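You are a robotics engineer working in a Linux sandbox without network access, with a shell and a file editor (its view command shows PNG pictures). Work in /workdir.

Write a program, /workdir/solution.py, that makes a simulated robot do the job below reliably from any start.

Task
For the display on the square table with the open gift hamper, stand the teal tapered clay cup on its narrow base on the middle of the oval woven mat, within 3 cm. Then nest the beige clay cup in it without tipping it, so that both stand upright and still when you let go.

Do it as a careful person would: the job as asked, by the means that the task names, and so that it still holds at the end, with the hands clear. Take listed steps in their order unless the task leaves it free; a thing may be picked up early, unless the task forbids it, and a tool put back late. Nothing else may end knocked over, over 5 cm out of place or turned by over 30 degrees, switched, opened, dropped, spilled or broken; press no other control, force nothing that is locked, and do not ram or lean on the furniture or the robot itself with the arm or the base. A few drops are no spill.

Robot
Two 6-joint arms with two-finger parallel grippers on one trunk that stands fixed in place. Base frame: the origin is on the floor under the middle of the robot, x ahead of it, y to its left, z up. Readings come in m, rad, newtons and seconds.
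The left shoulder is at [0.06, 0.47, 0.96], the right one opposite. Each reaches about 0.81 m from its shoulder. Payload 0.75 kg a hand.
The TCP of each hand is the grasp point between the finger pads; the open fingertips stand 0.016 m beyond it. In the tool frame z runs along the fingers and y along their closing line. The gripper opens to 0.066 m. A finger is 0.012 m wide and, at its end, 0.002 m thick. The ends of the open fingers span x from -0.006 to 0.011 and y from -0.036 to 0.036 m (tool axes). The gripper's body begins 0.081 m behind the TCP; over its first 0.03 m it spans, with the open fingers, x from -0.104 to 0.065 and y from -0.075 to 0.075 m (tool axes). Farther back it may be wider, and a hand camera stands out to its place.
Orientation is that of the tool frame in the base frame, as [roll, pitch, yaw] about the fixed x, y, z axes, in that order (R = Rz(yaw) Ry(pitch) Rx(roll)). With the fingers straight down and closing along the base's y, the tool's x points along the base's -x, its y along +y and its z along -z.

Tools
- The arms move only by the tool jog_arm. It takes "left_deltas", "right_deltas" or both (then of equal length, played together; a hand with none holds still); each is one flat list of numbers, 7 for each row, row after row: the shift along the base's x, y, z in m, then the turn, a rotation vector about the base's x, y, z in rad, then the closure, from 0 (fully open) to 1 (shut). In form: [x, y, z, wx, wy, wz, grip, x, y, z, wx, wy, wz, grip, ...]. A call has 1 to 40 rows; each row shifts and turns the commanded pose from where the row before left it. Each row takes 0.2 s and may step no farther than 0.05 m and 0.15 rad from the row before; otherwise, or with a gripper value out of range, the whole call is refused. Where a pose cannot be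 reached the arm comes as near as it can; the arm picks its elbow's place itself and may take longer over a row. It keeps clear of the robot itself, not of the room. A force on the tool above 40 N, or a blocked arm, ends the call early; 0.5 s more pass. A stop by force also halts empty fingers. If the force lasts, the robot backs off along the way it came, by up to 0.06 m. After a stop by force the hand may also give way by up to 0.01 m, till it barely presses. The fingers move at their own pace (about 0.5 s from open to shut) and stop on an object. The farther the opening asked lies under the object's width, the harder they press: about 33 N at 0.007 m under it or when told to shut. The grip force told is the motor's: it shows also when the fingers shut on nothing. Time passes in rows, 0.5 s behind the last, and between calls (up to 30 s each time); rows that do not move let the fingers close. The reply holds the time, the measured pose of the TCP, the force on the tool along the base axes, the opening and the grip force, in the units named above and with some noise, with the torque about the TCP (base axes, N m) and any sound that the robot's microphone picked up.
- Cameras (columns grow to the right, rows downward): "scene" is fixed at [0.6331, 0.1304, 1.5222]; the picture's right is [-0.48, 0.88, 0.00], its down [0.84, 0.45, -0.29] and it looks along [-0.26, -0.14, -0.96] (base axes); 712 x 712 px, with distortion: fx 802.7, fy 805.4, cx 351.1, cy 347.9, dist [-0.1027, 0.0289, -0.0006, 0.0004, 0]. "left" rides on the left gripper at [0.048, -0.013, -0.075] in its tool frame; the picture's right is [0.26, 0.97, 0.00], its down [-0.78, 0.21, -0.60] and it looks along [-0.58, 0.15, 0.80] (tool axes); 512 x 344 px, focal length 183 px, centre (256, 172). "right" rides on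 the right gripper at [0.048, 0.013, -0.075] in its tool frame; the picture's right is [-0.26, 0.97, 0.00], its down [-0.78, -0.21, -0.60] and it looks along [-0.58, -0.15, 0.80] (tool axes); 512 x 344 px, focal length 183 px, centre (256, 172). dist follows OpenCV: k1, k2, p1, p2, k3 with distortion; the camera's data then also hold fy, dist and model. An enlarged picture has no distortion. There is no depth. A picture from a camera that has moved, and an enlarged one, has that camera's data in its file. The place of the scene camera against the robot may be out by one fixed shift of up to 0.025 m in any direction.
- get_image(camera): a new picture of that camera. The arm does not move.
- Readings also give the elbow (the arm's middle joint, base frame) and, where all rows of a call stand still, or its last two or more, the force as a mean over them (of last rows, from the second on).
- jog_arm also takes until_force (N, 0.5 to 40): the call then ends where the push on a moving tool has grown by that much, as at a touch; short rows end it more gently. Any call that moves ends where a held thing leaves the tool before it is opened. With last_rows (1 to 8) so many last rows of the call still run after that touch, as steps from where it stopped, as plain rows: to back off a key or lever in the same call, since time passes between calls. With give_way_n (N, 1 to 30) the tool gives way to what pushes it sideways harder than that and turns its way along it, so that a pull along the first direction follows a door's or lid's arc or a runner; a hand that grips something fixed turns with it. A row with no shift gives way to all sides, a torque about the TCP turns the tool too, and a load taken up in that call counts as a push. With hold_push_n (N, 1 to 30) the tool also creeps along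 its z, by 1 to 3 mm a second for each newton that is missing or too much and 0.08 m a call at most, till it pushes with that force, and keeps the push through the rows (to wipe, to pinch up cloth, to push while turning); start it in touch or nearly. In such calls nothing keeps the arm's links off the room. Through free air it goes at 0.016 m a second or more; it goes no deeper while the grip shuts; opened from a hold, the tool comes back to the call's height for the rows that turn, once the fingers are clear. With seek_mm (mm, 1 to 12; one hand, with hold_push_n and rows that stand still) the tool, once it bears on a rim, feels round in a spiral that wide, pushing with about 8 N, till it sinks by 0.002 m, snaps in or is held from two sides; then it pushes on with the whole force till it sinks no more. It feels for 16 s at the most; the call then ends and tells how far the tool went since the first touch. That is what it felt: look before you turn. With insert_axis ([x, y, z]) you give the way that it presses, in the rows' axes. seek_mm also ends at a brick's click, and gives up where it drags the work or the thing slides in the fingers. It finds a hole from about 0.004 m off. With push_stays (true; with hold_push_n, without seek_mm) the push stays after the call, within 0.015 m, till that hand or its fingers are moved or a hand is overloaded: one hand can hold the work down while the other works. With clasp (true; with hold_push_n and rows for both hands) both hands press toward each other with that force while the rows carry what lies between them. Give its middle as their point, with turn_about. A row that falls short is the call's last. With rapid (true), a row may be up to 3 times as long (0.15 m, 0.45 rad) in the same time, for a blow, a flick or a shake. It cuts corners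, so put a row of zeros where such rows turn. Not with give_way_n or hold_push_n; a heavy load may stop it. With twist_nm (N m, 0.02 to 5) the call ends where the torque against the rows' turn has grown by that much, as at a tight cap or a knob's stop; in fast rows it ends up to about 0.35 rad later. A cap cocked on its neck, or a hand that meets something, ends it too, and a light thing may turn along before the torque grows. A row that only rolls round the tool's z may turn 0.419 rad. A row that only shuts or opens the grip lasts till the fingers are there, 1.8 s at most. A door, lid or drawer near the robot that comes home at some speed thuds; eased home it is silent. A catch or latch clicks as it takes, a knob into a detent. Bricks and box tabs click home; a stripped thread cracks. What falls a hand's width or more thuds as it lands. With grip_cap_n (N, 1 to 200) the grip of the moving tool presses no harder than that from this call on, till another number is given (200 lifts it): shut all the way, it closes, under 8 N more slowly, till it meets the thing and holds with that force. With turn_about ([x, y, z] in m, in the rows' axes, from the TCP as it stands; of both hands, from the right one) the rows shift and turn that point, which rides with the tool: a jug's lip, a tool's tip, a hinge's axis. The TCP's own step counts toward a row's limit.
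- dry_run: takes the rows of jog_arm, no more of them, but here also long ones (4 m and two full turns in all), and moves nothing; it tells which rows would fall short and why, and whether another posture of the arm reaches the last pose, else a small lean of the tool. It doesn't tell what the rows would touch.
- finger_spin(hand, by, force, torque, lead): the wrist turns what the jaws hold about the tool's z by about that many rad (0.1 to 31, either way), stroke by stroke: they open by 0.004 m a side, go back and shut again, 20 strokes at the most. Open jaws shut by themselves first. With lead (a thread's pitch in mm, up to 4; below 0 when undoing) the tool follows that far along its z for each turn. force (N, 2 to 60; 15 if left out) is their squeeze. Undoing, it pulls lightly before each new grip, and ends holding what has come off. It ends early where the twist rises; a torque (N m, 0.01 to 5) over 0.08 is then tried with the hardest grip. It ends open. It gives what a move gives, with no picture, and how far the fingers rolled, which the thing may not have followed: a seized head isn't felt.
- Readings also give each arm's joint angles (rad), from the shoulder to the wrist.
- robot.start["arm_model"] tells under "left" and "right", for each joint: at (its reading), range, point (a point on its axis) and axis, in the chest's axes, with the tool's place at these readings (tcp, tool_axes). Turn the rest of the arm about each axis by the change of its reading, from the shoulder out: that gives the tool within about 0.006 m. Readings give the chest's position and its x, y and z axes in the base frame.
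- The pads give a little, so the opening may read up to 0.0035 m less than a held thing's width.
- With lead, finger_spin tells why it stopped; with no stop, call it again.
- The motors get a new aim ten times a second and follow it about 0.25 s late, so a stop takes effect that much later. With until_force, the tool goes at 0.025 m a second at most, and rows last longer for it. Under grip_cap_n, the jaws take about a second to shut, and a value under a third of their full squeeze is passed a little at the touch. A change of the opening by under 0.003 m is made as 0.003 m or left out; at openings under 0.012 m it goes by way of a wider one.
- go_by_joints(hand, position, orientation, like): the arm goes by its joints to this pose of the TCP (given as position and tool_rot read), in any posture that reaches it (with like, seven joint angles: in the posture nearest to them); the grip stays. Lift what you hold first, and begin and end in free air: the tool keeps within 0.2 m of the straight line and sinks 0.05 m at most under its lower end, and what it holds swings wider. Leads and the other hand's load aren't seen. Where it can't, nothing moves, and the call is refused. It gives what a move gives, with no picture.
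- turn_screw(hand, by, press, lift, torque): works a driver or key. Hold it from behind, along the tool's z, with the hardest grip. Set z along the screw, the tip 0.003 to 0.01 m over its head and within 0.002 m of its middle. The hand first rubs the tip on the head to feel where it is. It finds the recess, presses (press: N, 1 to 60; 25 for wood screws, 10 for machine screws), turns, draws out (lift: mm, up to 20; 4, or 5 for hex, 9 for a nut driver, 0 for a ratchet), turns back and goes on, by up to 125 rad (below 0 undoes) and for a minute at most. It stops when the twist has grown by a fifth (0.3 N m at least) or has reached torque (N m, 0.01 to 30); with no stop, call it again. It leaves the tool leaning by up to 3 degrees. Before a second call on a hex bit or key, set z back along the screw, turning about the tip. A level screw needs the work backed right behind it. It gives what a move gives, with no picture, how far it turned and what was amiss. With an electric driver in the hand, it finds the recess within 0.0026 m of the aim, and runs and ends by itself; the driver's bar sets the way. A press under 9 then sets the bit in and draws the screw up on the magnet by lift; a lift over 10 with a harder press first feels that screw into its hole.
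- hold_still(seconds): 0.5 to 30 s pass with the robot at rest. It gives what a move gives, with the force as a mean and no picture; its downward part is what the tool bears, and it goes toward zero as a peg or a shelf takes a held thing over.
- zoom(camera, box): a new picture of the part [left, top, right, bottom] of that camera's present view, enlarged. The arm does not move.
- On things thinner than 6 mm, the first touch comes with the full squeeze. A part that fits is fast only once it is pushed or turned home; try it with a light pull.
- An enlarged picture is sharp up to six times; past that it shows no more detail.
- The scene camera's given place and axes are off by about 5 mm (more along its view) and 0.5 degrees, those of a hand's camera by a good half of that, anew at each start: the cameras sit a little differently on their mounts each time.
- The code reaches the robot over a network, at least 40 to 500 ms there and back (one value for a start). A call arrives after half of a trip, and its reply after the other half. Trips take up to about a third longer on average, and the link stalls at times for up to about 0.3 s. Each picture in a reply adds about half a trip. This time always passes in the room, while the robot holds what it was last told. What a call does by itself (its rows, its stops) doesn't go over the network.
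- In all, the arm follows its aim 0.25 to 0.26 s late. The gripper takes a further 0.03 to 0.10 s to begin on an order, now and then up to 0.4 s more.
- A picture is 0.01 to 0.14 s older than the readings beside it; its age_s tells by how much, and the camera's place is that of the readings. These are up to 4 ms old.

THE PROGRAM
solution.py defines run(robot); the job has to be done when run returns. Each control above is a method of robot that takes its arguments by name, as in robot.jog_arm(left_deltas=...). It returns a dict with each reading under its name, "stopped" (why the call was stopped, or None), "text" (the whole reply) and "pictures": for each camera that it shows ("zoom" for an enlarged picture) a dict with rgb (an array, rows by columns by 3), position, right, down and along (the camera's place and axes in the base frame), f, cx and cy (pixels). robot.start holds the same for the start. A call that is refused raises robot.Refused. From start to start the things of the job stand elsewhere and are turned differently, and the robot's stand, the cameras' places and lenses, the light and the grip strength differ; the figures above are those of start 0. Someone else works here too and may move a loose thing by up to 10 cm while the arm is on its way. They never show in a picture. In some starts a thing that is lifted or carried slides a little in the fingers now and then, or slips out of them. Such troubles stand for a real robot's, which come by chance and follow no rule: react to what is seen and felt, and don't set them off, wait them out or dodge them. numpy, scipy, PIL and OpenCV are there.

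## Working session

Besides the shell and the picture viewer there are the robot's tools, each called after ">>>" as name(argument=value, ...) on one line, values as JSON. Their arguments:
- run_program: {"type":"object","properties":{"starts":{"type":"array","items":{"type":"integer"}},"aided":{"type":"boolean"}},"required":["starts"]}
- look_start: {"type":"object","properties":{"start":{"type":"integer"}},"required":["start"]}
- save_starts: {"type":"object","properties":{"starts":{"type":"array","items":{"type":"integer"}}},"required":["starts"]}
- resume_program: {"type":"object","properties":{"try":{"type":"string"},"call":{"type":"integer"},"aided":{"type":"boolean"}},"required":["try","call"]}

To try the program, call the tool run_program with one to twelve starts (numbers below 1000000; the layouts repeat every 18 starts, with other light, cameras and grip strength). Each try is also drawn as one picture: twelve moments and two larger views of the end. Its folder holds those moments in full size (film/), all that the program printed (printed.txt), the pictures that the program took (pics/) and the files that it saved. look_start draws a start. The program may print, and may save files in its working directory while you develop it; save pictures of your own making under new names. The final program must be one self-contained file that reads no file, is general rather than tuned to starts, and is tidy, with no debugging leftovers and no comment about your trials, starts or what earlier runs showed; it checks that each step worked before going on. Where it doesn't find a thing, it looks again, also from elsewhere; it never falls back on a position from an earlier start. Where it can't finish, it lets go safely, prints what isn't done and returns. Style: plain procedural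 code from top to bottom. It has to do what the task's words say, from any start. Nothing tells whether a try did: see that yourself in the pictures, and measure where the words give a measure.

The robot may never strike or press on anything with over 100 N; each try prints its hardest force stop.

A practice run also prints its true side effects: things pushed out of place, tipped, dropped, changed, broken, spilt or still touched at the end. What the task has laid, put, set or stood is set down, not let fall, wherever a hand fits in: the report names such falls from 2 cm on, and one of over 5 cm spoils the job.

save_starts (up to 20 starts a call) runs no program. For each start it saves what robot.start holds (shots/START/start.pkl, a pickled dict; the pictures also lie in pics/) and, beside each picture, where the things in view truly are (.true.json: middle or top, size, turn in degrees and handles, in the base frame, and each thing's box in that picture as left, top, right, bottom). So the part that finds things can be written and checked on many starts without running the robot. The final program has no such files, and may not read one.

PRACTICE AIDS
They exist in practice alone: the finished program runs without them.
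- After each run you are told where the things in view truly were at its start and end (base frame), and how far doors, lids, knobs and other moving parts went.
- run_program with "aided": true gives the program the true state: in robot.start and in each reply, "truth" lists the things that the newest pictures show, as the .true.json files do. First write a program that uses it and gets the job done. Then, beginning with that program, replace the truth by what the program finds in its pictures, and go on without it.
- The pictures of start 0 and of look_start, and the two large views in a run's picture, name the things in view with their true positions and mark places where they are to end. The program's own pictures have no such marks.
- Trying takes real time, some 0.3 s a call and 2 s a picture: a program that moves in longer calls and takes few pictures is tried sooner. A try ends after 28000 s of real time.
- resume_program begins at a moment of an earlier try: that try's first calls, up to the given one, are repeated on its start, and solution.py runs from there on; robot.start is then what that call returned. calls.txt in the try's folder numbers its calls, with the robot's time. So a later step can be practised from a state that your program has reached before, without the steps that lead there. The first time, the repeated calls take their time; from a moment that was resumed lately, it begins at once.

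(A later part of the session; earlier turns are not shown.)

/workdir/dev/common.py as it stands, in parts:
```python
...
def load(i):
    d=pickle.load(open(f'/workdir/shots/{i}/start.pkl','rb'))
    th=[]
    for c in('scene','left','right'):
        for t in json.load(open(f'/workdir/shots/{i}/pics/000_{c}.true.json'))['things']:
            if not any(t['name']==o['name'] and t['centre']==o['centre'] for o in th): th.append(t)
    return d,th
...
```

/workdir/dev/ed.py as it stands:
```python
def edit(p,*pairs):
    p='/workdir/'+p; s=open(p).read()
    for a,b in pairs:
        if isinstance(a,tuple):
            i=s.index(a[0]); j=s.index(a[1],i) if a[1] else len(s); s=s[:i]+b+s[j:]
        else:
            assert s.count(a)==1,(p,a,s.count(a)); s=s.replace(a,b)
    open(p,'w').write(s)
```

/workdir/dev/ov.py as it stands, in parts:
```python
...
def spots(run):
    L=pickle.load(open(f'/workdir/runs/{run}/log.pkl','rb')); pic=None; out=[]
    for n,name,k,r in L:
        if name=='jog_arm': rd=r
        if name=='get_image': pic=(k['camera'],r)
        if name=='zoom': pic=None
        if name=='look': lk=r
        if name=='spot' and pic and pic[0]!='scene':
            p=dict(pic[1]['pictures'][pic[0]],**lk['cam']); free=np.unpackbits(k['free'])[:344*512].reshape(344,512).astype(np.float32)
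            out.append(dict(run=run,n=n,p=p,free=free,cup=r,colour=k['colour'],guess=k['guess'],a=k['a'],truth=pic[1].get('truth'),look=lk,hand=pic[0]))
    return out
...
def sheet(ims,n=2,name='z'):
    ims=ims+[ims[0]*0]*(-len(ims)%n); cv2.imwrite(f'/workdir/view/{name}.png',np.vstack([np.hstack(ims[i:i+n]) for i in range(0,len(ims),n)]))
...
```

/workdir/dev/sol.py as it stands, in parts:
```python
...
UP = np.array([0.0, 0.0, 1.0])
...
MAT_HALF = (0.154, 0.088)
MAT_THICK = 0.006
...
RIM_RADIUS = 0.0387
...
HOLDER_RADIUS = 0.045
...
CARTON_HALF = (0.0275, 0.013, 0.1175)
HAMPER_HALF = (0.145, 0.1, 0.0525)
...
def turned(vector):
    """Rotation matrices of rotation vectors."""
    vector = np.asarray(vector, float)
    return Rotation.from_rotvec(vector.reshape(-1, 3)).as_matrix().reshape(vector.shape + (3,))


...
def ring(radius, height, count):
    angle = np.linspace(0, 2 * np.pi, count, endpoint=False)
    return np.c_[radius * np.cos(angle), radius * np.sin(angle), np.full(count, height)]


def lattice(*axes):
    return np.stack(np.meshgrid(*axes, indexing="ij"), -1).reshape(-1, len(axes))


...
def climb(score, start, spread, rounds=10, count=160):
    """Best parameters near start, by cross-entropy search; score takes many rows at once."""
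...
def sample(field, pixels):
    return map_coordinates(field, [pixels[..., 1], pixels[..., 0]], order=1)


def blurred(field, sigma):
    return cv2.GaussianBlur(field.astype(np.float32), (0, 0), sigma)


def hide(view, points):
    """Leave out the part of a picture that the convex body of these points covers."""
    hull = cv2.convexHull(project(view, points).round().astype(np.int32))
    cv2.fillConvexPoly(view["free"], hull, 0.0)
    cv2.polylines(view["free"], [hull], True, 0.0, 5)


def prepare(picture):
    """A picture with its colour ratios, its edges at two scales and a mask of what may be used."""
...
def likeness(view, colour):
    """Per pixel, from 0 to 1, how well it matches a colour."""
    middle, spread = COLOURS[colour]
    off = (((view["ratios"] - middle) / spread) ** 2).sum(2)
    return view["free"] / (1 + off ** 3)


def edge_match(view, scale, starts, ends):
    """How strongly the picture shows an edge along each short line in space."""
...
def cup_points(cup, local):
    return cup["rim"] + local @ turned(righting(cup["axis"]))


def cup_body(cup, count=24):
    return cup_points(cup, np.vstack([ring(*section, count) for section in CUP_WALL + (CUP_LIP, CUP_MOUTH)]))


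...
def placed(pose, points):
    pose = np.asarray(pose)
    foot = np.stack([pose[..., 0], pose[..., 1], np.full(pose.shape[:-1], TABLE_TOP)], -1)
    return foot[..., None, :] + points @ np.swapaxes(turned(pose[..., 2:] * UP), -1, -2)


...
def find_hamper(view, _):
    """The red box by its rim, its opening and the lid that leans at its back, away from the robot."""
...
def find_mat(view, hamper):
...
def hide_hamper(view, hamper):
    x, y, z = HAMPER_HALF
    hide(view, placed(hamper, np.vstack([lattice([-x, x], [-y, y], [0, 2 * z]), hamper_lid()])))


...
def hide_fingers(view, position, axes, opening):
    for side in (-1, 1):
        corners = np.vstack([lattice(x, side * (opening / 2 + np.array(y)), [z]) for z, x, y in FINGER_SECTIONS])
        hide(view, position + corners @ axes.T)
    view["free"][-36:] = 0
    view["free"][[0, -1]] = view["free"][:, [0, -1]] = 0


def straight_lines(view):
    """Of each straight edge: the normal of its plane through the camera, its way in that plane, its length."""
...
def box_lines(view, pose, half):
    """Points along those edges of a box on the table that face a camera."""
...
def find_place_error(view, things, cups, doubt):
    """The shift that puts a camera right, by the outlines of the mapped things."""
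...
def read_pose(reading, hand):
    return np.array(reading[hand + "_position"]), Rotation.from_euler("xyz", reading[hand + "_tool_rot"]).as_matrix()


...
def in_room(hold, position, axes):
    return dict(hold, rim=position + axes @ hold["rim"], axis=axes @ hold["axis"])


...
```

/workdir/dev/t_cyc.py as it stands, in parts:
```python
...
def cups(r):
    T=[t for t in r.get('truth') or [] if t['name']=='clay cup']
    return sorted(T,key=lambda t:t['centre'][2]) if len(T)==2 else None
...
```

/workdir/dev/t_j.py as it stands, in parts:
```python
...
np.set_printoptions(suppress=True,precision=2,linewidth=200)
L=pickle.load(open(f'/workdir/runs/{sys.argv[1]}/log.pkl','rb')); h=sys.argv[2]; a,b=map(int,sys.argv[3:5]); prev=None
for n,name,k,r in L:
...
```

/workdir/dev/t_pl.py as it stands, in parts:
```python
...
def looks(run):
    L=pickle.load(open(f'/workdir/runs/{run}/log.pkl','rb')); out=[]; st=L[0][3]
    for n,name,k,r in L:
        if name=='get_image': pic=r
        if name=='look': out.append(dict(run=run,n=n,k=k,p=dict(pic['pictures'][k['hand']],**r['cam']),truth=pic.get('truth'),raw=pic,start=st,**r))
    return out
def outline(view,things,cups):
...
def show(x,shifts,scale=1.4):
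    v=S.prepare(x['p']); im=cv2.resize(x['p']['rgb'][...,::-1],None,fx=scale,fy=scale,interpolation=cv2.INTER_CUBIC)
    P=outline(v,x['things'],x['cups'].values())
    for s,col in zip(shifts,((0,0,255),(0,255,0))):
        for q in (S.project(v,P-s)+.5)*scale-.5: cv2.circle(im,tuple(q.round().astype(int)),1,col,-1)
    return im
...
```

View /workdir/view/z.png

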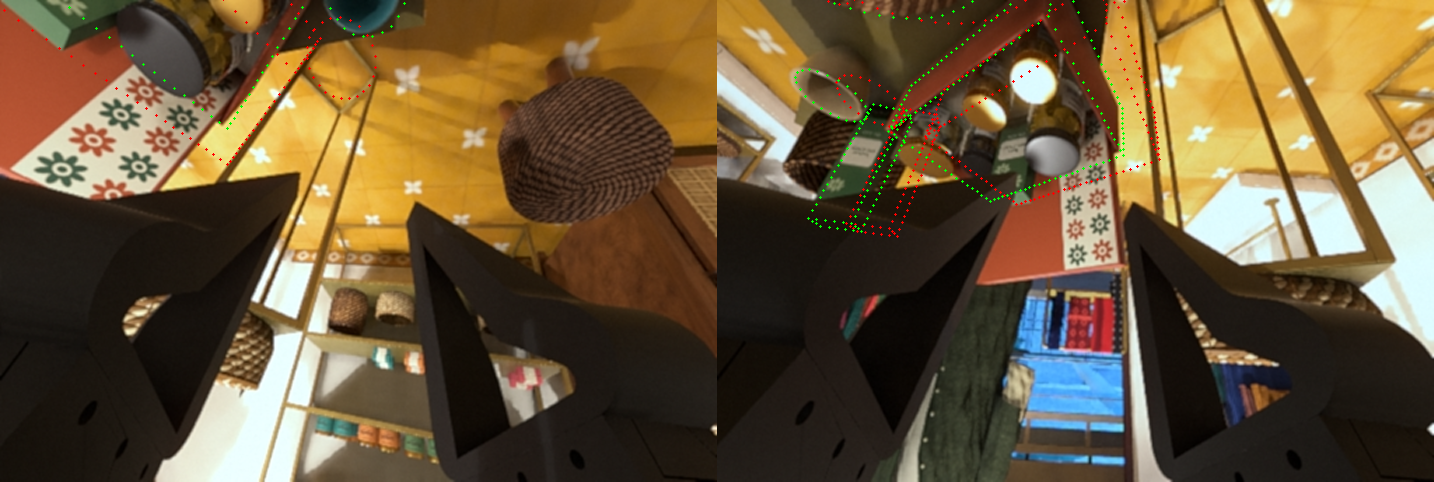

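```bash
cd /workdir/dev; cat > t_pl2.py <<'EOF'
from t_pl import *
import glob,os
def collect():
    out=[]
    for run in sorted(os.path.basename(p) for p in glob.glob('/workdir/runs/01[4-9]*')+glob.glob('/workdir/runs/0[2-9]*')):
        if not os.path.exists(f'/workdir/runs/{run}/log.pkl'): continue
        X=looks(run); ref=None
        for x in X:
            a=x['k']['a']
            if len(a)<2 or not a[1]: continue
            if ref is None:
                T=x['start'].get('truth')
                if not T: break
                d=[c['rim'][:2]-min([np.array(t['centre'][:2]) for t in T if t['name']=='clay cup'],key=lambda p:np.linalg.norm(p-c['rim'][:2])) for c in x['cups'].values()]
                d+=[x['things']['mat'][:2]-t['centre'][:2] for t in T if t['name']=='oval woven mat']
                ref=np.mean(d,0)
            h=x['k']['hand']; pos=S.read_pose(x['raw'],h) if h+'_position' in x['raw'] else None
            shift=x['pose'][0]-pos[0]
            kind='hover' if a[0]==0.025 and len(a)==2 else 'carry' if len(a)>2 else 'side' if x['pose'][0][0]<0.36 and abs(x['pose'][0][1])<0.3 and x['pose'][0][2]<0.96 else 'over'
            out.append(dict(run=run,n=x['n'],kind=kind,hand=h,ref=np.r_[ref,0],shift=shift,p=x['p'],things=x['things'],cups=x['cups'],pose=x['pose'],width=x['width'],hold=a[2] if len(a)>2 else None))
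    return out
if __name__=='__main__':
    D=collect(); pickle.dump(D,open('/tmp/looks.pkl','wb'))
    for kind in('over','hover','carry','side'):
        e=np.array([1000*np.linalg.norm((d['shift']-d['ref'])[:2]) for d in D if d['kind']==kind and d['run']!='017_start18'])
        print(kind,len(e),np.percentile(e,[50,75,90,97,100]))
    print([(d['run'],d['n'],d['kind'],int(1000*np.linalg.norm((d['shift']-d['ref'])[:2]))) for d in D if np.linalg.norm((d['shift']-d['ref'])[:2])>0.016 and d['run']!='017_start18'])
    print(np.array([d['ref'][:2]*1000 for d in {d['run']:d for d in D}.values()]).round().T)
EOF
python t_pl2.py
```

```text
Traceback (most recent call last):
  File "/workdir/dev/t_pl2.py", line 23, in <module>
    D=collect(); pickle.dump(D,open('/tmp/looks.pkl','wb'))
  File "/workdir/dev/t_pl2.py", line 18, in collect
    shift=x['pose'][0]-pos[0]
                       ~~~^^^
TypeError: 'NoneType' object is not subscriptable
```

```bash
cd /workdir/dev; python - <<'EOF'
from ed import edit
edit('dev/t_pl.py',("        if name=='get_image': pic=r\n","        if name=='get_image': pic=r\n        if name=='jog_arm': rd=r\n"),("raw=pic,","raw=rd,"))
EOF
python t_pl2.py
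```

```text
over 223 [ 6.8 10.4 15.  19.7 36.4]
hover 115 [ 5.9  9.6 13.9 16.6 20.8]
carry 65 [ 8.3 10.5 12.9 16.7 22.8]
side 23 [ 8.5 13.7 17.5 21.3 23.3]
[('014_start12', 95, 'side', 18), ('014_start12', 143, 'over', 19), ('014_start12', 190, 'over', 29), ('014_start13', 30, 'carry', 18), ('014_start13', 98, 'over', 18), ('014_start13', 191, 'hover', 16), ('014_start13', 295, 'over', 36), ('014_start13', 317, 'over', 30), ('014_start13', 339, 'over', 28), ('014_start15', 93, 'hover', 16), ('014_start16', 96, 'over', 20), ('014_start16', 100, 'over', 16), ('014_start16', 102, 'over', 18), ('014_start16', 144, 'over', 16), ('014_start7', 112, 'over', 17), ('015_start1', 148, 'side', 20), ('015_start5', 29, 'hover', 16), ('015_start5', 55, 'carry', 16), ('016_start10', 141, 'over', 16), ('016_start3', 52, 'over', 19), ('017_start19', 103, 'side', 23), ('017_start21', 48, 'hover', 17), ('017_start21', 91, 'over', 19), ('017_start22', 9, 'over', 19), ('017_start22', 12, 'hover', 20), ('017_start22', 40, 'hover', 16), ('017_start22', 60, 'carry', 22), ('017_start23', 49, 'over', 17), ('017_start23', 58, 'over', 35), ('017_start23', 60, 'over', 35), ('017_start28', 125, 'over', 18)]
[[  6.   6.  -5.  -5.   9.   7. -17.   5.   0.   3.   6.  -1.  -8.  13.   2. -10.   7. -17.  -6.   5.  -6.  -5.   6.  -3.  -8.  -2. -12.  10.   1.  -2. -26.  16.  10.   2.]
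 [-10.   4.   4.  13.  16.  10.  -4.  -4.  -6.  -5.   4. -10.  -5.  -5.   6.   4.  10.  -4.   8.  -4.   7.  -4.  14.  -2.   4. -10.  -5.  -7. -17.  20.   0.  -0.   5.  -1.]]
```

```bash
cd /workdir/dev; cat > t_pl3.py <<'EOF'
from t_pl import *
from multiprocessing import Pool
from sol import *
D=pickle.load(open('/tmp/looks.pkl','rb'))
TINTS={"holder":"white","mat":"woven","hamper":"red","carton":"green","teal":"teal","beige":"beige"}
def new(view, things, cups, doubt, base=0.15):
    lines = {name: [cup_points(cup, ring(RIM_RADIUS, 0, 24))[np.r_[:24, 0]]] for name, cup in cups.items()}
    for name, loop in (("holder", ring(HOLDER_RADIUS, 0.015, 24)), ("mat", ring(1, 1, 56) * [*MAT_HALF, MAT_THICK])):
        if name in things: lines[name] = [placed(things[name], np.vstack([loop, loop[:1]]))]
    for name, half in (("hamper", HAMPER_HALF), ("carton", CARTON_HALF)):
        if name in things: lines[name] = box_lines(view, things[name], np.array(half))
    parts = []
    for name, group in lines.items():
        starts, ends = np.vstack([line[:-1] for line in group]), np.vstack([line[1:] for line in group])
        ahead = (starts - view["position"]) @ view["along"] > 0.04
        tint = blurred(cv2.dilate(likeness(view, TINTS[name]), np.ones((7, 7))), 2)
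        parts.append((dict(view, free=view["free"] * np.clip(base + 1.5 * tint, 0, 1)), starts[ahead], ends[ahead]))
    def score(x):
        return sum(edge_match(part, 0, a - x[:, None], b - x[:, None]).sum(1) for part, a, b in parts) - ((x / doubt) ** 2).sum(1)
    tries = lattice(*[np.arange(-2 * d, 2 * d + 1e-6, step) for d, step in zip(doubt, (0.004, 0.004, 0.006))])
    value = np.concatenate([score(part) for part in np.array_split(tries, 1 + len(tries) // 500)])
    return climb(score, tries[np.argmax(value)], np.full(3, 0.002), 5, 80)
def one(k):
    d=D[k]; v=prepare(d['p']); hide_fingers(v,*d['pose'],d['width'])
    if d['hold']: hide(v,cup_body(in_room(d['hold'],*d['pose'])))
    v['position']=v['position']-d['shift']*[1,1,0]; doubt=np.array([.025,.025,.004])
    o=[]
    for f in(lambda:find_place_error(v,d['things'],d['cups'].values(),doubt),lambda:new(v,d['things'],d['cups'],doubt),lambda:new(v,d['things'],d['cups'],doubt,0.0)):
        s,m=f(); o+=[*(1000*(s-d['ref'])[:2]),m]
    return o
if __name__=='__main__':
    R=np.array(Pool(2).map(one,range(len(D)))); pickle.dump(R,open('/tmp/R.pkl','wb'))
    for kind in('over','hover','carry','side'):
        m=np.array([d['kind']==kind for d in D])
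        for j in(0,3,6):
            e=np.hypot(R[m,j],R[m,j+1]); print(kind,j,m.sum(),np.percentile(e,[50,75,90,97,100]),'bad',(e>24).sum(),'match',np.percentile(R[m,j+2],[0,5,25,50]),'bad match',np.sort(R[m,j+2][e>24])[::-1][:8])
EOF
time python t_pl3.py
```

```text
over 0 248 [ 6.7 10.8 17.1 45.6 76.5] bad 17 match [ 21.4  54.4 104.3 144.6] bad match [127.6  97.4  86.5  70.8  70.3  68.   59.   58.7]
over 3 248 [ 6.4  9.9 15.1 20.8 37.8] bad 7 match [  1.2  43.1  96.9 134.1] bad match [116.6  92.1  78.   56.4  54.6  52.8   1.2]
over 6 248 [ 6.5 10.  15.  20.1 36.6] bad 6 match [ -0.   42.4  94.9 129.4] bad match [111.7  89.8  75.6  51.6  51.6  50.3]
hover 0 131 [ 6.6 10.8 15.6 56.5 73.3] bad 6 match [25.4 34.5 70.4 90. ] bad match [68.6 65.2 63.8 37.7 28.5 25.4]
hover 3 131 [ 6.5  9.7 13.1 16.9 31.6] bad 1 match [ 2.1 30.3 68.8 82.2] bad match [2.1]
hover 6 131 [ 6.6  9.7 13.2 16.3 20.5] bad 0 match [-0.  28.3 67.  79. ] bad match []
carry 0 66 [ 8.5 10.9 14.2 21.3 32.5] bad 1 match [18.6 23.7 29.4 35.4] bad match [31.9]
carry 3 66 [ 8.5 11.3 14.3 21.1 32.4] bad 1 match [16.9 21.3 26.4 34.2] bad match [31.1]
carry 6 66 [ 8.4 11.3 14.1 20.9 39.8] bad 1 match [16.  20.  26.1 32.4] bad match [29.1]
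side 0 23 [ 8.7 14.  17.5 21.1 22.9] bad 0 match [131.9 137.6 161.8 186.7] bad match []
side 3 23 [ 8.5 13.8 17.5 21.6 24.2] bad 1 match [114.5 121.  141.1 168.7] bad match [114.5]
side 6 23 [ 8.5 13.8 17.5 21.6 24.3] bad 1 match [108.4 117.1 136.9 166.3] bad match [108.4]
real	1m53.460s
user	3m32.320s
sys	0m7.246s
```

```bash
cd /workdir/dev; cat > t_pl4.py <<'EOF'
from t_pl import *
D=pickle.load(open('/tmp/looks.pkl','rb')); R=pickle.load(open('/tmp/R.pkl','rb')); ims=[]
for d,r in zip(D,R):
    if np.hypot(r[3],r[4])>24:
        print(d['run'],d['n'],d['kind'],r,d['ref']*1000)
        if r[5]>20 and len(ims)<6:
            s=d['ref']-d['shift']*[1,1,0]; im=show(d,[s+np.r_[r[3:5],0]/1000,s],1.0); cv2.putText(im,'%s %d'%(d['run'],d['n']),(2,338),0,.5,(255,255,255)); ims.append(im)
sheet(ims,3)
EOF
python t_pl4.py
```

```text
014_start12 190 over [-24.   17.2  68.  -24.5  16.9  54.6 -24.5  16.8  51.6] [  6.  -10.3   0. ]
014_start13 295 over [-29.2  22.8  86.5 -29.2  22.3  78.  -29.1  22.2  75.6] [5.7 4.3 0. ]
014_start13 317 over [ 27.2 -15.3 127.6  27.2 -15.3 116.6  27.2 -15.2 111.7] [5.7 4.3 0. ]
014_start13 339 over [ 3.2 28.5 97.4  3.2 28.2 92.1  3.2 28.2 89.8] [5.7 4.3 0. ]
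016_start11 32 carry [-30.1  12.3  31.9 -30.2  11.7  31.1 -35.5  17.9  29.1] [-10.    3.7   0. ]
017_start18 138 over [-45.  -49.   21.4 -23.4 -29.6   1.2  -6.  -13.7  -0. ] [ 5.9 13.7  0. ]
017_start18 140 hover [-44.2 -43.9  28.5  -5.9 -31.    2.1  -5.7 -13.5  -0. ] [ 5.9 13.7  0. ]
017_start19 103 side [ 21.8   7.2 131.9  23.1   7.4 114.5  23.1   7.6 108.4] [-2.5 -2.   0. ]
017_start23 49 over [-32.9  -7.5  70.8 -32.   -5.3  56.4 -31.9  -4.7  51.6] [10.1 -6.7  0. ]
017_start23 58 over [-12.4 -33.2  59.  -13.  -32.   52.8 -13.  -32.   50.3] [10.1 -6.7  0. ]
```

View /workdir/view/z.png

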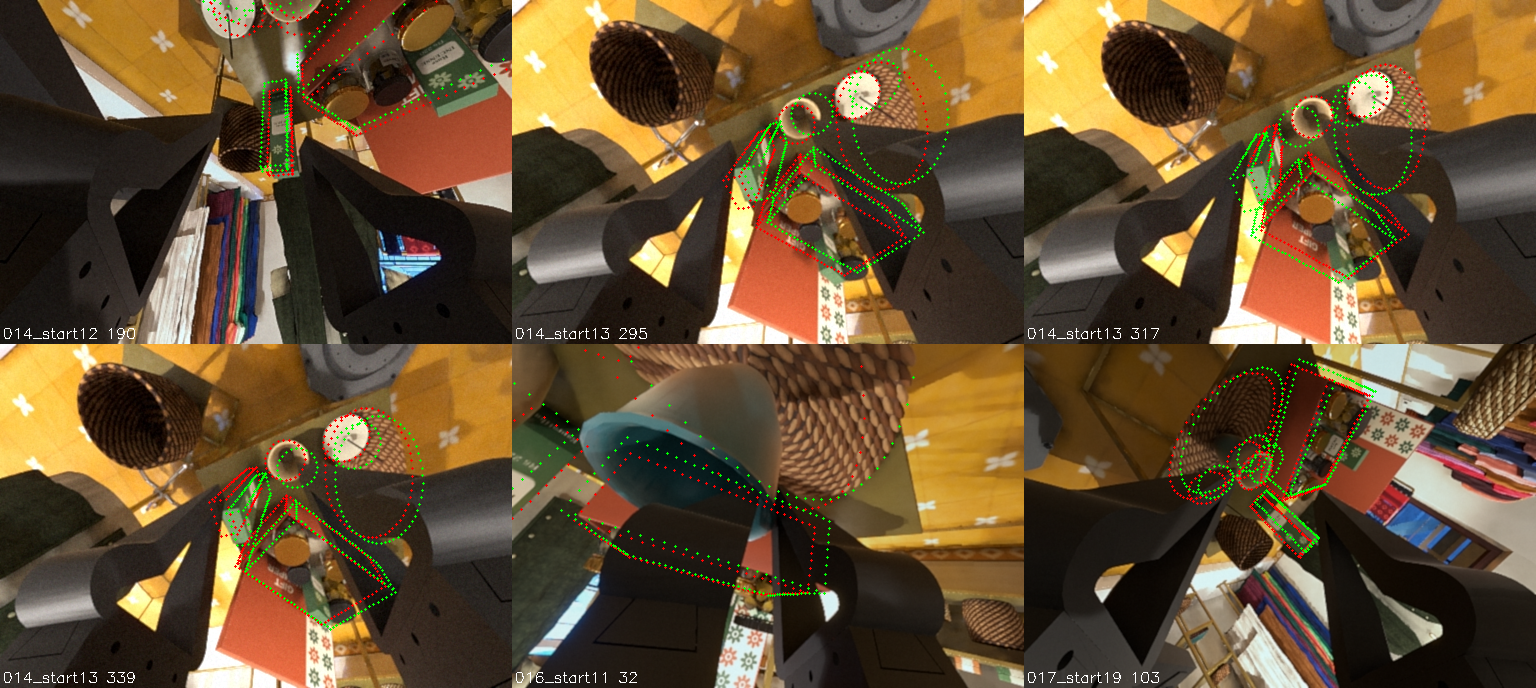

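```bash
cd /workdir; for n in 295 317 339; do grep -A1 "^#$n get" runs/014_start13/log.txt | tail -1; done; grep -A1 "^#190 get" runs/014_start12/log.txt | tail -1; grep -n "look turn\|NOPLAN\|plan \|survey" runs/017_start23/log.txt | sed -n 11,30p | cut -c1-330; grep -h survey runs/014_start13/log.txt | sed 's/.*} {.hamper.: (/(/' | cut -c1-100 | tail -8
```

```text
    look turn [-4.  -3.3 -5.2] (105) place [-29.  24.  -5.] (77) => skew [-6.1 -4.3 -4.6] shift [-24.  26.   5.]
    look turn [2.4 4.7 1. ] (102) place [ 28. -16.  -8.] (114) => skew [0.3 2.7 0.9] shift [ 31. -12.  -0.]
    look turn [-5.7  0.   0.4] (94) place [ 1. 30.  4.] (93) => skew [-7.5 -1.   0.5] shift [ 9. 33. 12.]
    look turn [-6.1  1.   4.2] (154) place [-19.  26.  -4.] (61) => skew [-5.8 -2.1  3.8] shift [-18.   7.  -0.]
44:    look turn [ 0.5 -0.2  0.4] (159) => skew [-0.9  4.   1.4] shift [  9. -10.  -6.]
53:    look turn [ 1.8 -0.1 -0.7] (96) => skew [0.5 3.9 0.9] shift [  9. -10.  -6.]
57:    look turn [1.  0.7 0.3] (67) place [-1. -1.  0.] (21) => skew [1.2 4.4 1.2] shift [  9. -10.  -6.]
75:    look turn [ 0.7 -1.   1.4] (87) place [ 5. 11.  2.] (71) => skew [1.8 3.5 2.5] shift [14.  1. -5.]
78:    look turn [ 2.7 -1.5  0.7] (112) place [-16. -20.   4.] (62) => skew [4.3 2.  3.3] shift [ -2. -19.  -1.]
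82:    look turn [-1.2  1.4 -1.7] (175) place [ 10. -20.  10.] (106) => skew [-1.2  1.3 -1.6] shift [ 10. -20.  10.]
89:    survey {'hamper': [0.703, -0.036, -1.774], 'carton': [0.572, -0.251, 0.649], 'holder': [0.404, -0.106, 0.0], 'mat': [0.457, -0.015, 0.749]} {'beige': [0.382, -0.12, 0.707], 'teal': [0.465, -0.011, 0.707]} {'hamper': (-1.7735570843293853), 'room': (0.7928648776552669)}
90:    plan beige None
91:  ** NOPLAN
95:    look turn [0.  1.2 3.9] (105) place [  1. -22.   3.] (58) => skew [4.3 3.2 6.9] shift [ -1. -41.   3.]
98:    look turn [-2.8  1.7 -3.5] (119) place [6. 9. 1.] (26) => skew [1.7 4.9 3.4] shift [ -1. -41.   3.]
102:    look turn [-0.4 -0.2 -1.2] (144) place [-3.  7.  1.] (110) => skew [-1.6  1.2 -2.8] shift [  7. -13.  11.]
109:    survey {'hamper': [0.703, -0.036, -1.772], 'carton': [0.572, -0.251, 0.647], 'holder': [0.404, -0.106, 0.0], 'mat': [0.458, -0.012, 0.712]} {'beige': [0.507, -0.188, 0.701], 'teal': [0.465, -0.008, 0.707]} {'hamper': (-1.7722763644306907), 'room': (0.7928648776552669)}
110:    plan beige ('cost 2.78', 'right', (1.0), array([ -7., -78.]), 'turn 6', [[0.507, -0.188, 0.729], [0.504, -0.094, 0.813], [0.465, -0.008, 0.813]])
113:    look turn [0.9 1.2 0.8] (130) place [ 0.  7. -3.] (135) => skew [-0.8  2.3 -1.9] shift [ 8. -6.  8.]
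114:    plan beige ('cost 2.36', 'right', (1.0), array([ -7., -78.]), 'turn 6', [[0.507, -0.188, 0.729], [0.504, -0.094, 0.813], [0.465, -0.008, 0.813]])
117:    look turn [ 0.3 -0.3 -0.3] (146) place [-1. -5. -3.] (87) => skew [-0.5  2.1 -2.2] shift [  6. -11.   5.]
122:    look turn [ 0.5 -0.4 -0.2] (128) => skew [-0.2  1.9 -2.2] shift [  6. -11.   5.]
126:    look turn [ 0.3 -0.1 -0.1] (116) => skew [-0.1  1.9 -2.3] shift [  6. -11.   5.]
130:    look turn [-0.4  0.4 -0.1] (93) => skew [-0.3  2.  -2.3] shift [  6. -11.   5.]
(-1.7799671840170253), 'room': (0.7946167747158807)}
(-1.780536289466995), 'room': (0.7923984303779019)}
(-1.7799122849230526), 'room': (0.7919920363727689)}
(-1.7804971839096213), 'room': (0.7925987515228375)}
(-1.780796866742833), 'room': (0.7934341345482001)}
(-1.7812919415357504), 'room': (0.7940899242976123)}
(-1.780891670644726), 'room': (0.793449734539165)}
(-1.780634456389447), 'room': (0.7909417259664038)}
```

```bash
cd /workdir; sed -n 64,90p runs/017_start23/log.txt | cut -c1-200; cd dev; cat > t_v.py <<'EOF'
from ov import *
L=pickle.load(open(f'/workdir/runs/{sys.argv[1]}/log.pkl','rb')); ims=[]
for n,name,k,r in L:
    if name in('get_image','zoom') and str(n) in sys.argv[2:]:
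        im=list(r['pictures'].values())[0]['rgb'][...,::-1]; s=min(500/im.shape[0],700/im.shape[1]); im=cv2.resize(im,None,fx=s,fy=s,interpolation=cv2.INTER_AREA)
        cv2.putText(im,str(n),(2,20),0,.6,(255,255,255)); ims.append(np.pad(im,((0,500-im.shape[0]),(0,0),(0,0))))
cv2.imwrite('/workdir/view/z.png',np.hstack(ims))
EOF
grep -n "get_image scene\|zoom" ../runs/017_start23/log.txt | cut -c1-30 | sed -n 4,14p | tr '\n' ' '
```

```text
#39 get_image left [0.457, -0.001, 0.668] t1 y-25 [0.497, -0.18, 0.661] t0 y27
    SETDOWN aim [ 0.4633 -0.0087  0.707 ] high 2.4
  ** d+2
#40 58.9s l 2 rows d=[0. 0. 0.] -> [0.4194, -0.007, 0.7016] err [-0. -0. -0.] deg [-0. -0.  0.] F [6.8, -7.8, -1.4] w 0.0304/0N 
#41 60.4s l 4 rows d=[ 0.  0. 50.] -> [0.418, -0.0047, 0.7362] err [ -2.   2. -16.] deg [ 1.  1. -0.] F [12.9, -13.5, -9.8] w 0.0304/0N 
#42 61.6s l 2 rows d=[ 2. -2. 16.] -> [0.4192, -0.0071, 0.7521] err [-0. -0.  0.] deg [ 0.  0. -0.] F [11.3, -12.2, -9.5] w 0.0304/0N 
#43 62.9s l 2 rows d=[0. 0. 0.] -> [0.4191, -0.007, 0.7524] err [-0.  0.  0.] deg [ 0.  0. -0.] F [10.1, -10.9, -9.4] w 0.0442/0N 
#44 67.9s l 21 rows d=[-283.  191.  228.] -> [0.1423, 0.1761, 0.9984] err [ 6. -8. 18.] deg [ 0. -2. -0.] F [1.3, -0.9, -8.3] w 0.0442/0N 
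#45 get_image scene [0.458, -0.002, 0.667] t0 y-25 [0.497, -0.18, 0.661] t0 y27
#46 71.7s l 9 rows d=[159. -43. -18.] -> [0.2988, 0.1334, 0.9859] err [-2.  1.  6.] deg [-1. -1. -0.] F [-8.5, 12.4, -4.8] w 0.0442/0N 
#47 get_image left [0.458, -0.002, 0.667] t0 y-25 [0.497, -0.18, 0.661] t0 y27
    look turn [ 0.7 -1.   1.4] (87) place [ 5. 11.  2.] (71) => skew [1.8 3.5 2.5] shift [14.  1. -5.]
#48 74.5s l 7 rows d=[138.  50.  -2.] -> [0.437, 0.1828, 0.9834] err [ 1. -1. -0.] deg [-0. -0.  0.] F [-19.4, 14.3, -7.6] w 0.0442/0N 
#49 get_image left [0.458, -0.002, 0.667] t0 y-25 [0.497, -0.18, 0.661] t0 y27
    look turn [ 2.7 -1.5  0.7] (112) place [-16. -20.   4.] (62) => skew [4.3 2.  3.3] shift [ -2. -19.  -1.]
#50 78.7s l 14 rows d=[-301.    1.   -3.] -> [0.1384, 0.1861, 0.9757] err [ 2.  2. -5.] deg [1. 0. 0.] F [0.7, 0.8, -9.1] w 0.0442/0N 
#51 81.1s r 8 rows d=[164.  52.  -5.] -> [0.2985, -0.1356, 0.977] err [-3. -3. -3.] deg [-0.  0.  0.] F [-8.6, -9.6, -4.7] w 0.0660/0N 
#52 get_image right [0.458, -0.002, 0.667] t0 y-25 [0.497, -0.18, 0.661] t0 y27
    look turn [-1.2  1.4 -1.7] (175) place [ 10. -20.  10.] (106) => skew [-1.2  1.3 -1.6] shift [ 10. -20.  10.]
#53 zoom right [0.458, -0.002, 0.667] t0 y-25 [0.497, -0.18, 0.661] t0 y27
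    spot beige mapping rim [ 0.3813 -0.1202  0.7078] moved [ 1.9  5.1 -8.2] tilt [1.3 0.5] val 0.95 seen 1.00 sharp 1.22 tint 0.26
#54 zoom right [0.458, -0.002, 0.667] t0 y-25 [0.497, -0.18, 0.661] t0 y27
    spot teal mapping rim [ 0.4583 -0.0161  0.7186] moved [-2.1 -4.9  2.6] tilt [-0.7  1.7] val 0.94 seen 1.00 sharp 1.22 tint 0.44
#55 86.2s r 8 rows d=[-162.  -48.    4.] -> [0.1382, -0.1828, 0.976] err [ 2.  1. -5.] deg [-1.  0. -0.] F [1.6, 0.5, -8.9] w 0.0660/0N 
  ** S
    survey {'hamper': [0.703, -0.036, -1.774], 'carton': [0.572, -0.251, 0.649], 'holder': [0.404, -0.106, 0.0], 'mat': [0.457, -0.015, 0.749]} {'beige': [0.382, -0.12, 0.707], 'teal': [0.465, -0.011,
    plan beige None
72:#45 get_image scene [0.458, 83:#53 zoom right [0.458, -0.0 85:#54 zoom right [0.458, -0.0 92:#56 get_image scene [0.458, 103:#64 zoom right [0.458, -0. 105:#65 zoom right [0.458, -0. 305:#210 get_image scene [0.46 306:#211 zoom scene [0.463, 0. 308:#212 zoom scene [0.463, 0. 310:#213 zoom scene [0.463, 0. 317:#216 zoom left [0.463, 0.0 
```

```bash
cd /workdir/dev; python t_v.py 017_start23 45 52; cat > t_mat.py <<'EOF'
from ov import *
import glob,os
from multiprocessing import Pool
vals=[]
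_ft=S.fit_thing
def ft(*a,**k):
    r=_ft(*a,**k); vals.append(r); return r
S.fit_thing=ft
def one(run):
    L=pickle.load(open(f'/workdir/runs/{run}/log.pkl','rb')); out=[]; last=None
    for n,name,k,r in L:
        if name=='get_image' and k['camera']=='scene' and r.get('truth') and len(out)<4:
            key=[t['centre'] for t in r['truth'] if t['name']=='clay cup']
            if key==last: continue
            last=key
            v=S.prepare(r['pictures']['scene']); h=S.find_hamper(v,None); hv=vals[-1][1]; S.hide_hamper(v,h); S.find_mat(v,h); p,val=vals[-1]
            m=[t for t in r['truth'] if t['name']=='oval woven mat'][0]
            out.append('%d: %.2f %s'%(n,val,(1000*(p[:2]-m['centre'][:2])).round()))
    return run+' '+' | '.join(out)
if __name__=='__main__':
    for o in Pool(2).map(one,sorted(os.path.basename(p) for p in glob.glob('/workdir/runs/01[5-7]*'))): print(o)
EOF
time python t_mat.py
```

```text
015_start0 3: 0.52 [ 3. -4.] | 42: 0.37 [ 3. -2.] | 150: 0.38 [ 2. -5.]
015_start1 3: 0.53 [ 6. -4.] | 39: 0.44 [ 6. -4.] | 143: 0.43 [ 6. -6.]
015_start13 3: 0.63 [4. 5.] | 19: 0.63 [4. 5.] | 51: 0.52 [4. 5.] | 129: 0.54 [4. 5.]
015_start4 3: 0.56 [  0. -10.] | 43: 0.48 [ -1. -11.] | 57: 0.46 [ -1. -11.] | 101: 0.50 [ -1. -11.]
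015_start5 3: 0.50 [-5. -5.] | 65: 0.38 [-5. -5.] | 137: 0.40 [-5. -6.] | 222: 0.41 [-5. -6.]
015_start6 3: 0.67 [12. -4.] | 41: 0.56 [12. -5.] | 92: 0.56 [12. -4.] | 167: 0.58 [12. -5.]
016_start10 3: 0.47 [3. 4.] | 45: 0.42 [3. 4.] | 61: 0.42 [3. 4.] | 136: 0.42 [3. 4.]
016_start11 3: 0.59 [-10.   5.] | 43: 0.45 [-10.   5.] | 92: 0.45 [-10.   5.]
016_start17 3: 0.68 [ 8. 10.] | 43: 0.58 [ 8. 10.] | 57: 0.58 [ 8. 10.] | 110: 0.60 [8. 9.]
016_start2 3: 0.54 [-17.  -5.] | 46: 0.48 [-17.  -5.] | 93: 0.48 [-16.  -5.]
016_start3 3: 0.47 [-5. 10.] | 44: 0.38 [-6. 10.] | 81: 0.38 [-6. 10.] | 204: 0.40 [-5. 10.]
016_start7 3: 0.56 [ 6. -1.] | 40: 0.49 [ 5. -1.] | 56: 0.49 [ 5. -2.] | 135: 0.49 [ 5. -1.]
016_start8 3: 0.48 [-4.  8.] | 42: 0.39 [-5.  5.] | 95: 0.42 [-5.  5.]
016_start9 3: 0.55 [-4. -2.] | 38: 0.42 [-4. -2.] | 88: 0.47 [-4. -3.]
017_start18 3: 0.63 [ 8. 16.]
017_start19 3: 0.50 [ 1. -1.] | 39: 0.39 [ 1. -2.] | 53: 0.39 [ 1. -4.] | 98: 0.38 [ 1. -3.]
017_start20 3: 0.64 [-8.  2.] | 40: 0.53 [-8.  3.] | 134: 0.54 [-8.  2.]
017_start21 3: 0.56 [-2. -8.] | 41: 0.48 [-1. -8.] | 86: 0.50 [-2. -8.]
017_start22 3: 0.57 [-12.  -6.] | 33: 0.56 [-12.  -5.] | 72: 0.47 [-12.  -6.] | 87: 0.45 [-12.  -5.]
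017_start23 3: 0.45 [11. -7.] | 45: 0.34 [12. -8.] | 210: 0.35 [12. -9.]
017_start24 3: 0.55 [  2. -18.] | 19: 0.54 [  2. -18.] | 53: 0.47 [  2. -17.] | 89: 0.46 [  2. -17.]
017_start25 3: 0.56 [-0. 20.] | 46: 0.48 [-0. 20.] | 94: 0.50 [-0. 20.]
017_start26 3: 0.57 [-28.  -0.] | 40: 0.47 [-28.  -0.] | 176: 0.48 [-28.  -0.]
017_start27 3: 0.61 [15.  1.] | 43: 0.50 [15.  1.] | 195: 0.51 [16.  0.]
017_start28 3: 0.62 [10.  7.] | 39: 0.51 [10.  6.] | 120: 0.49 [10.  6.]
017_start29 3: 0.62 [1. 0.] | 37: 0.48 [ 0. -1.] | 202: 0.51 [ 1. -1.]
real	0m34.440s
user	1m0.514s
sys	0m1.422s
```

View /workdir/view/z.png

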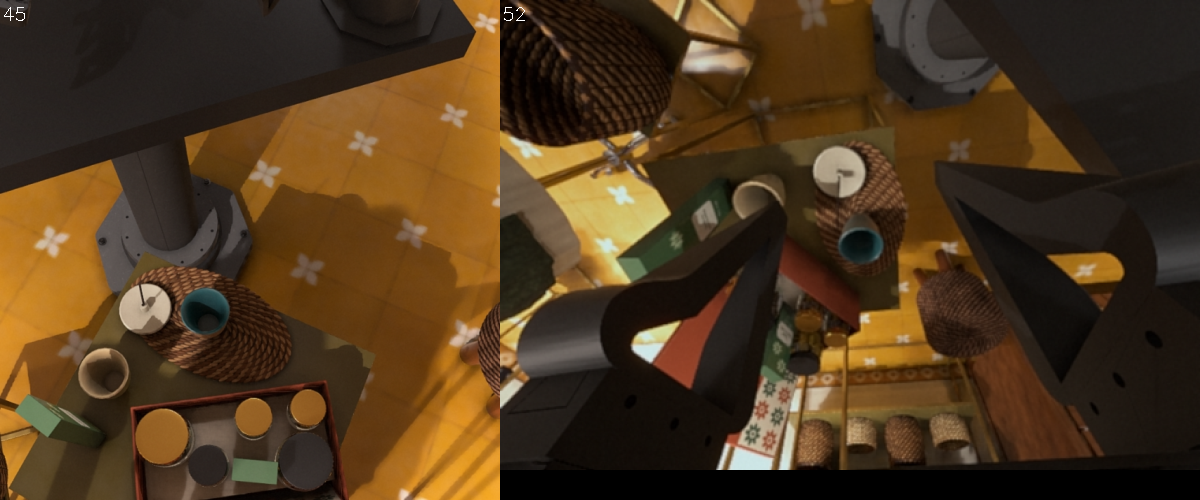

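```bash
cd /workdir/dev; cat > t_turn.py <<'EOF'
from t_pl import *
from sol import *
def plainview(x):
    v=prepare(x['p']); hide_fingers(v,*x['pose'],x['width']); a=x['k']['a']
    if len(a)>2 and a[2]: hide(v,cup_body(in_room(a[2],*x['pose'])))
    for c in x['cups'].values(): hide(v,cup_body(c))
    if 'mat' in x['things']: hide(v,placed(x['things']['mat'],ring(1,0,24)*[*MAT_HALF,0]))
    return v
def segs(view):
    grey = (16 * np.sqrt(np.asarray(view["rgb"], np.float32)).mean(2)).clip(0, 255).astype(np.uint8)
    ends = cv2.createLineSegmentDetector().detect(grey)[0].reshape(-1, 2, 2)
    length = np.linalg.norm(ends[:, 1] - ends[:, 0], axis=1)
    return ends[(length > 12) & (sample(view["free"], np.linspace(ends[:, 0], ends[:, 1], 5)).mean(0) > 0.7)]
def drawlines(x,scale=1.45):
    v=plainview(x); n,w,l=straight_lines(v); E=segs(v); D=np.vstack([UP]+[turned(t*UP).T[:2] for t in x['turns'].values()])
    off=np.arctan2(abs(D@n.T),abs(D@w.T)); im=cv2.resize(x['p']['rgb'][...,::-1],None,fx=scale,fy=scale,interpolation=cv2.INTER_CUBIC)//2+0
    for e,o,ll in zip(E,off.T,l):
        k=o.argmin(); col=[(0,0,255),(255,0,255),(255,0,255),(0,255,0),(0,255,0)][k] if o[k]<0.004+0.35/ll else (200,200,200)
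        cv2.line(im,tuple((e[0]*scale).round().astype(int)),tuple((e[1]*scale).round().astype(int)),col,1,cv2.LINE_AA)
    cv2.putText(im,'%s %d'%(x['run'],x['n']),(2,im.shape[0]-6),0,.5,(255,255,255)); return im
if __name__=='__main__':
    ims=[]
    for run,n in(('014_start13',295),('014_start13',317),('014_start12',190),('017_start23',49)):
        ims.append(drawlines({x['n']:x for x in looks(run)}[n]))
    sheet(ims)
EOF
python t_turn.py
```

```text
(no output)
```

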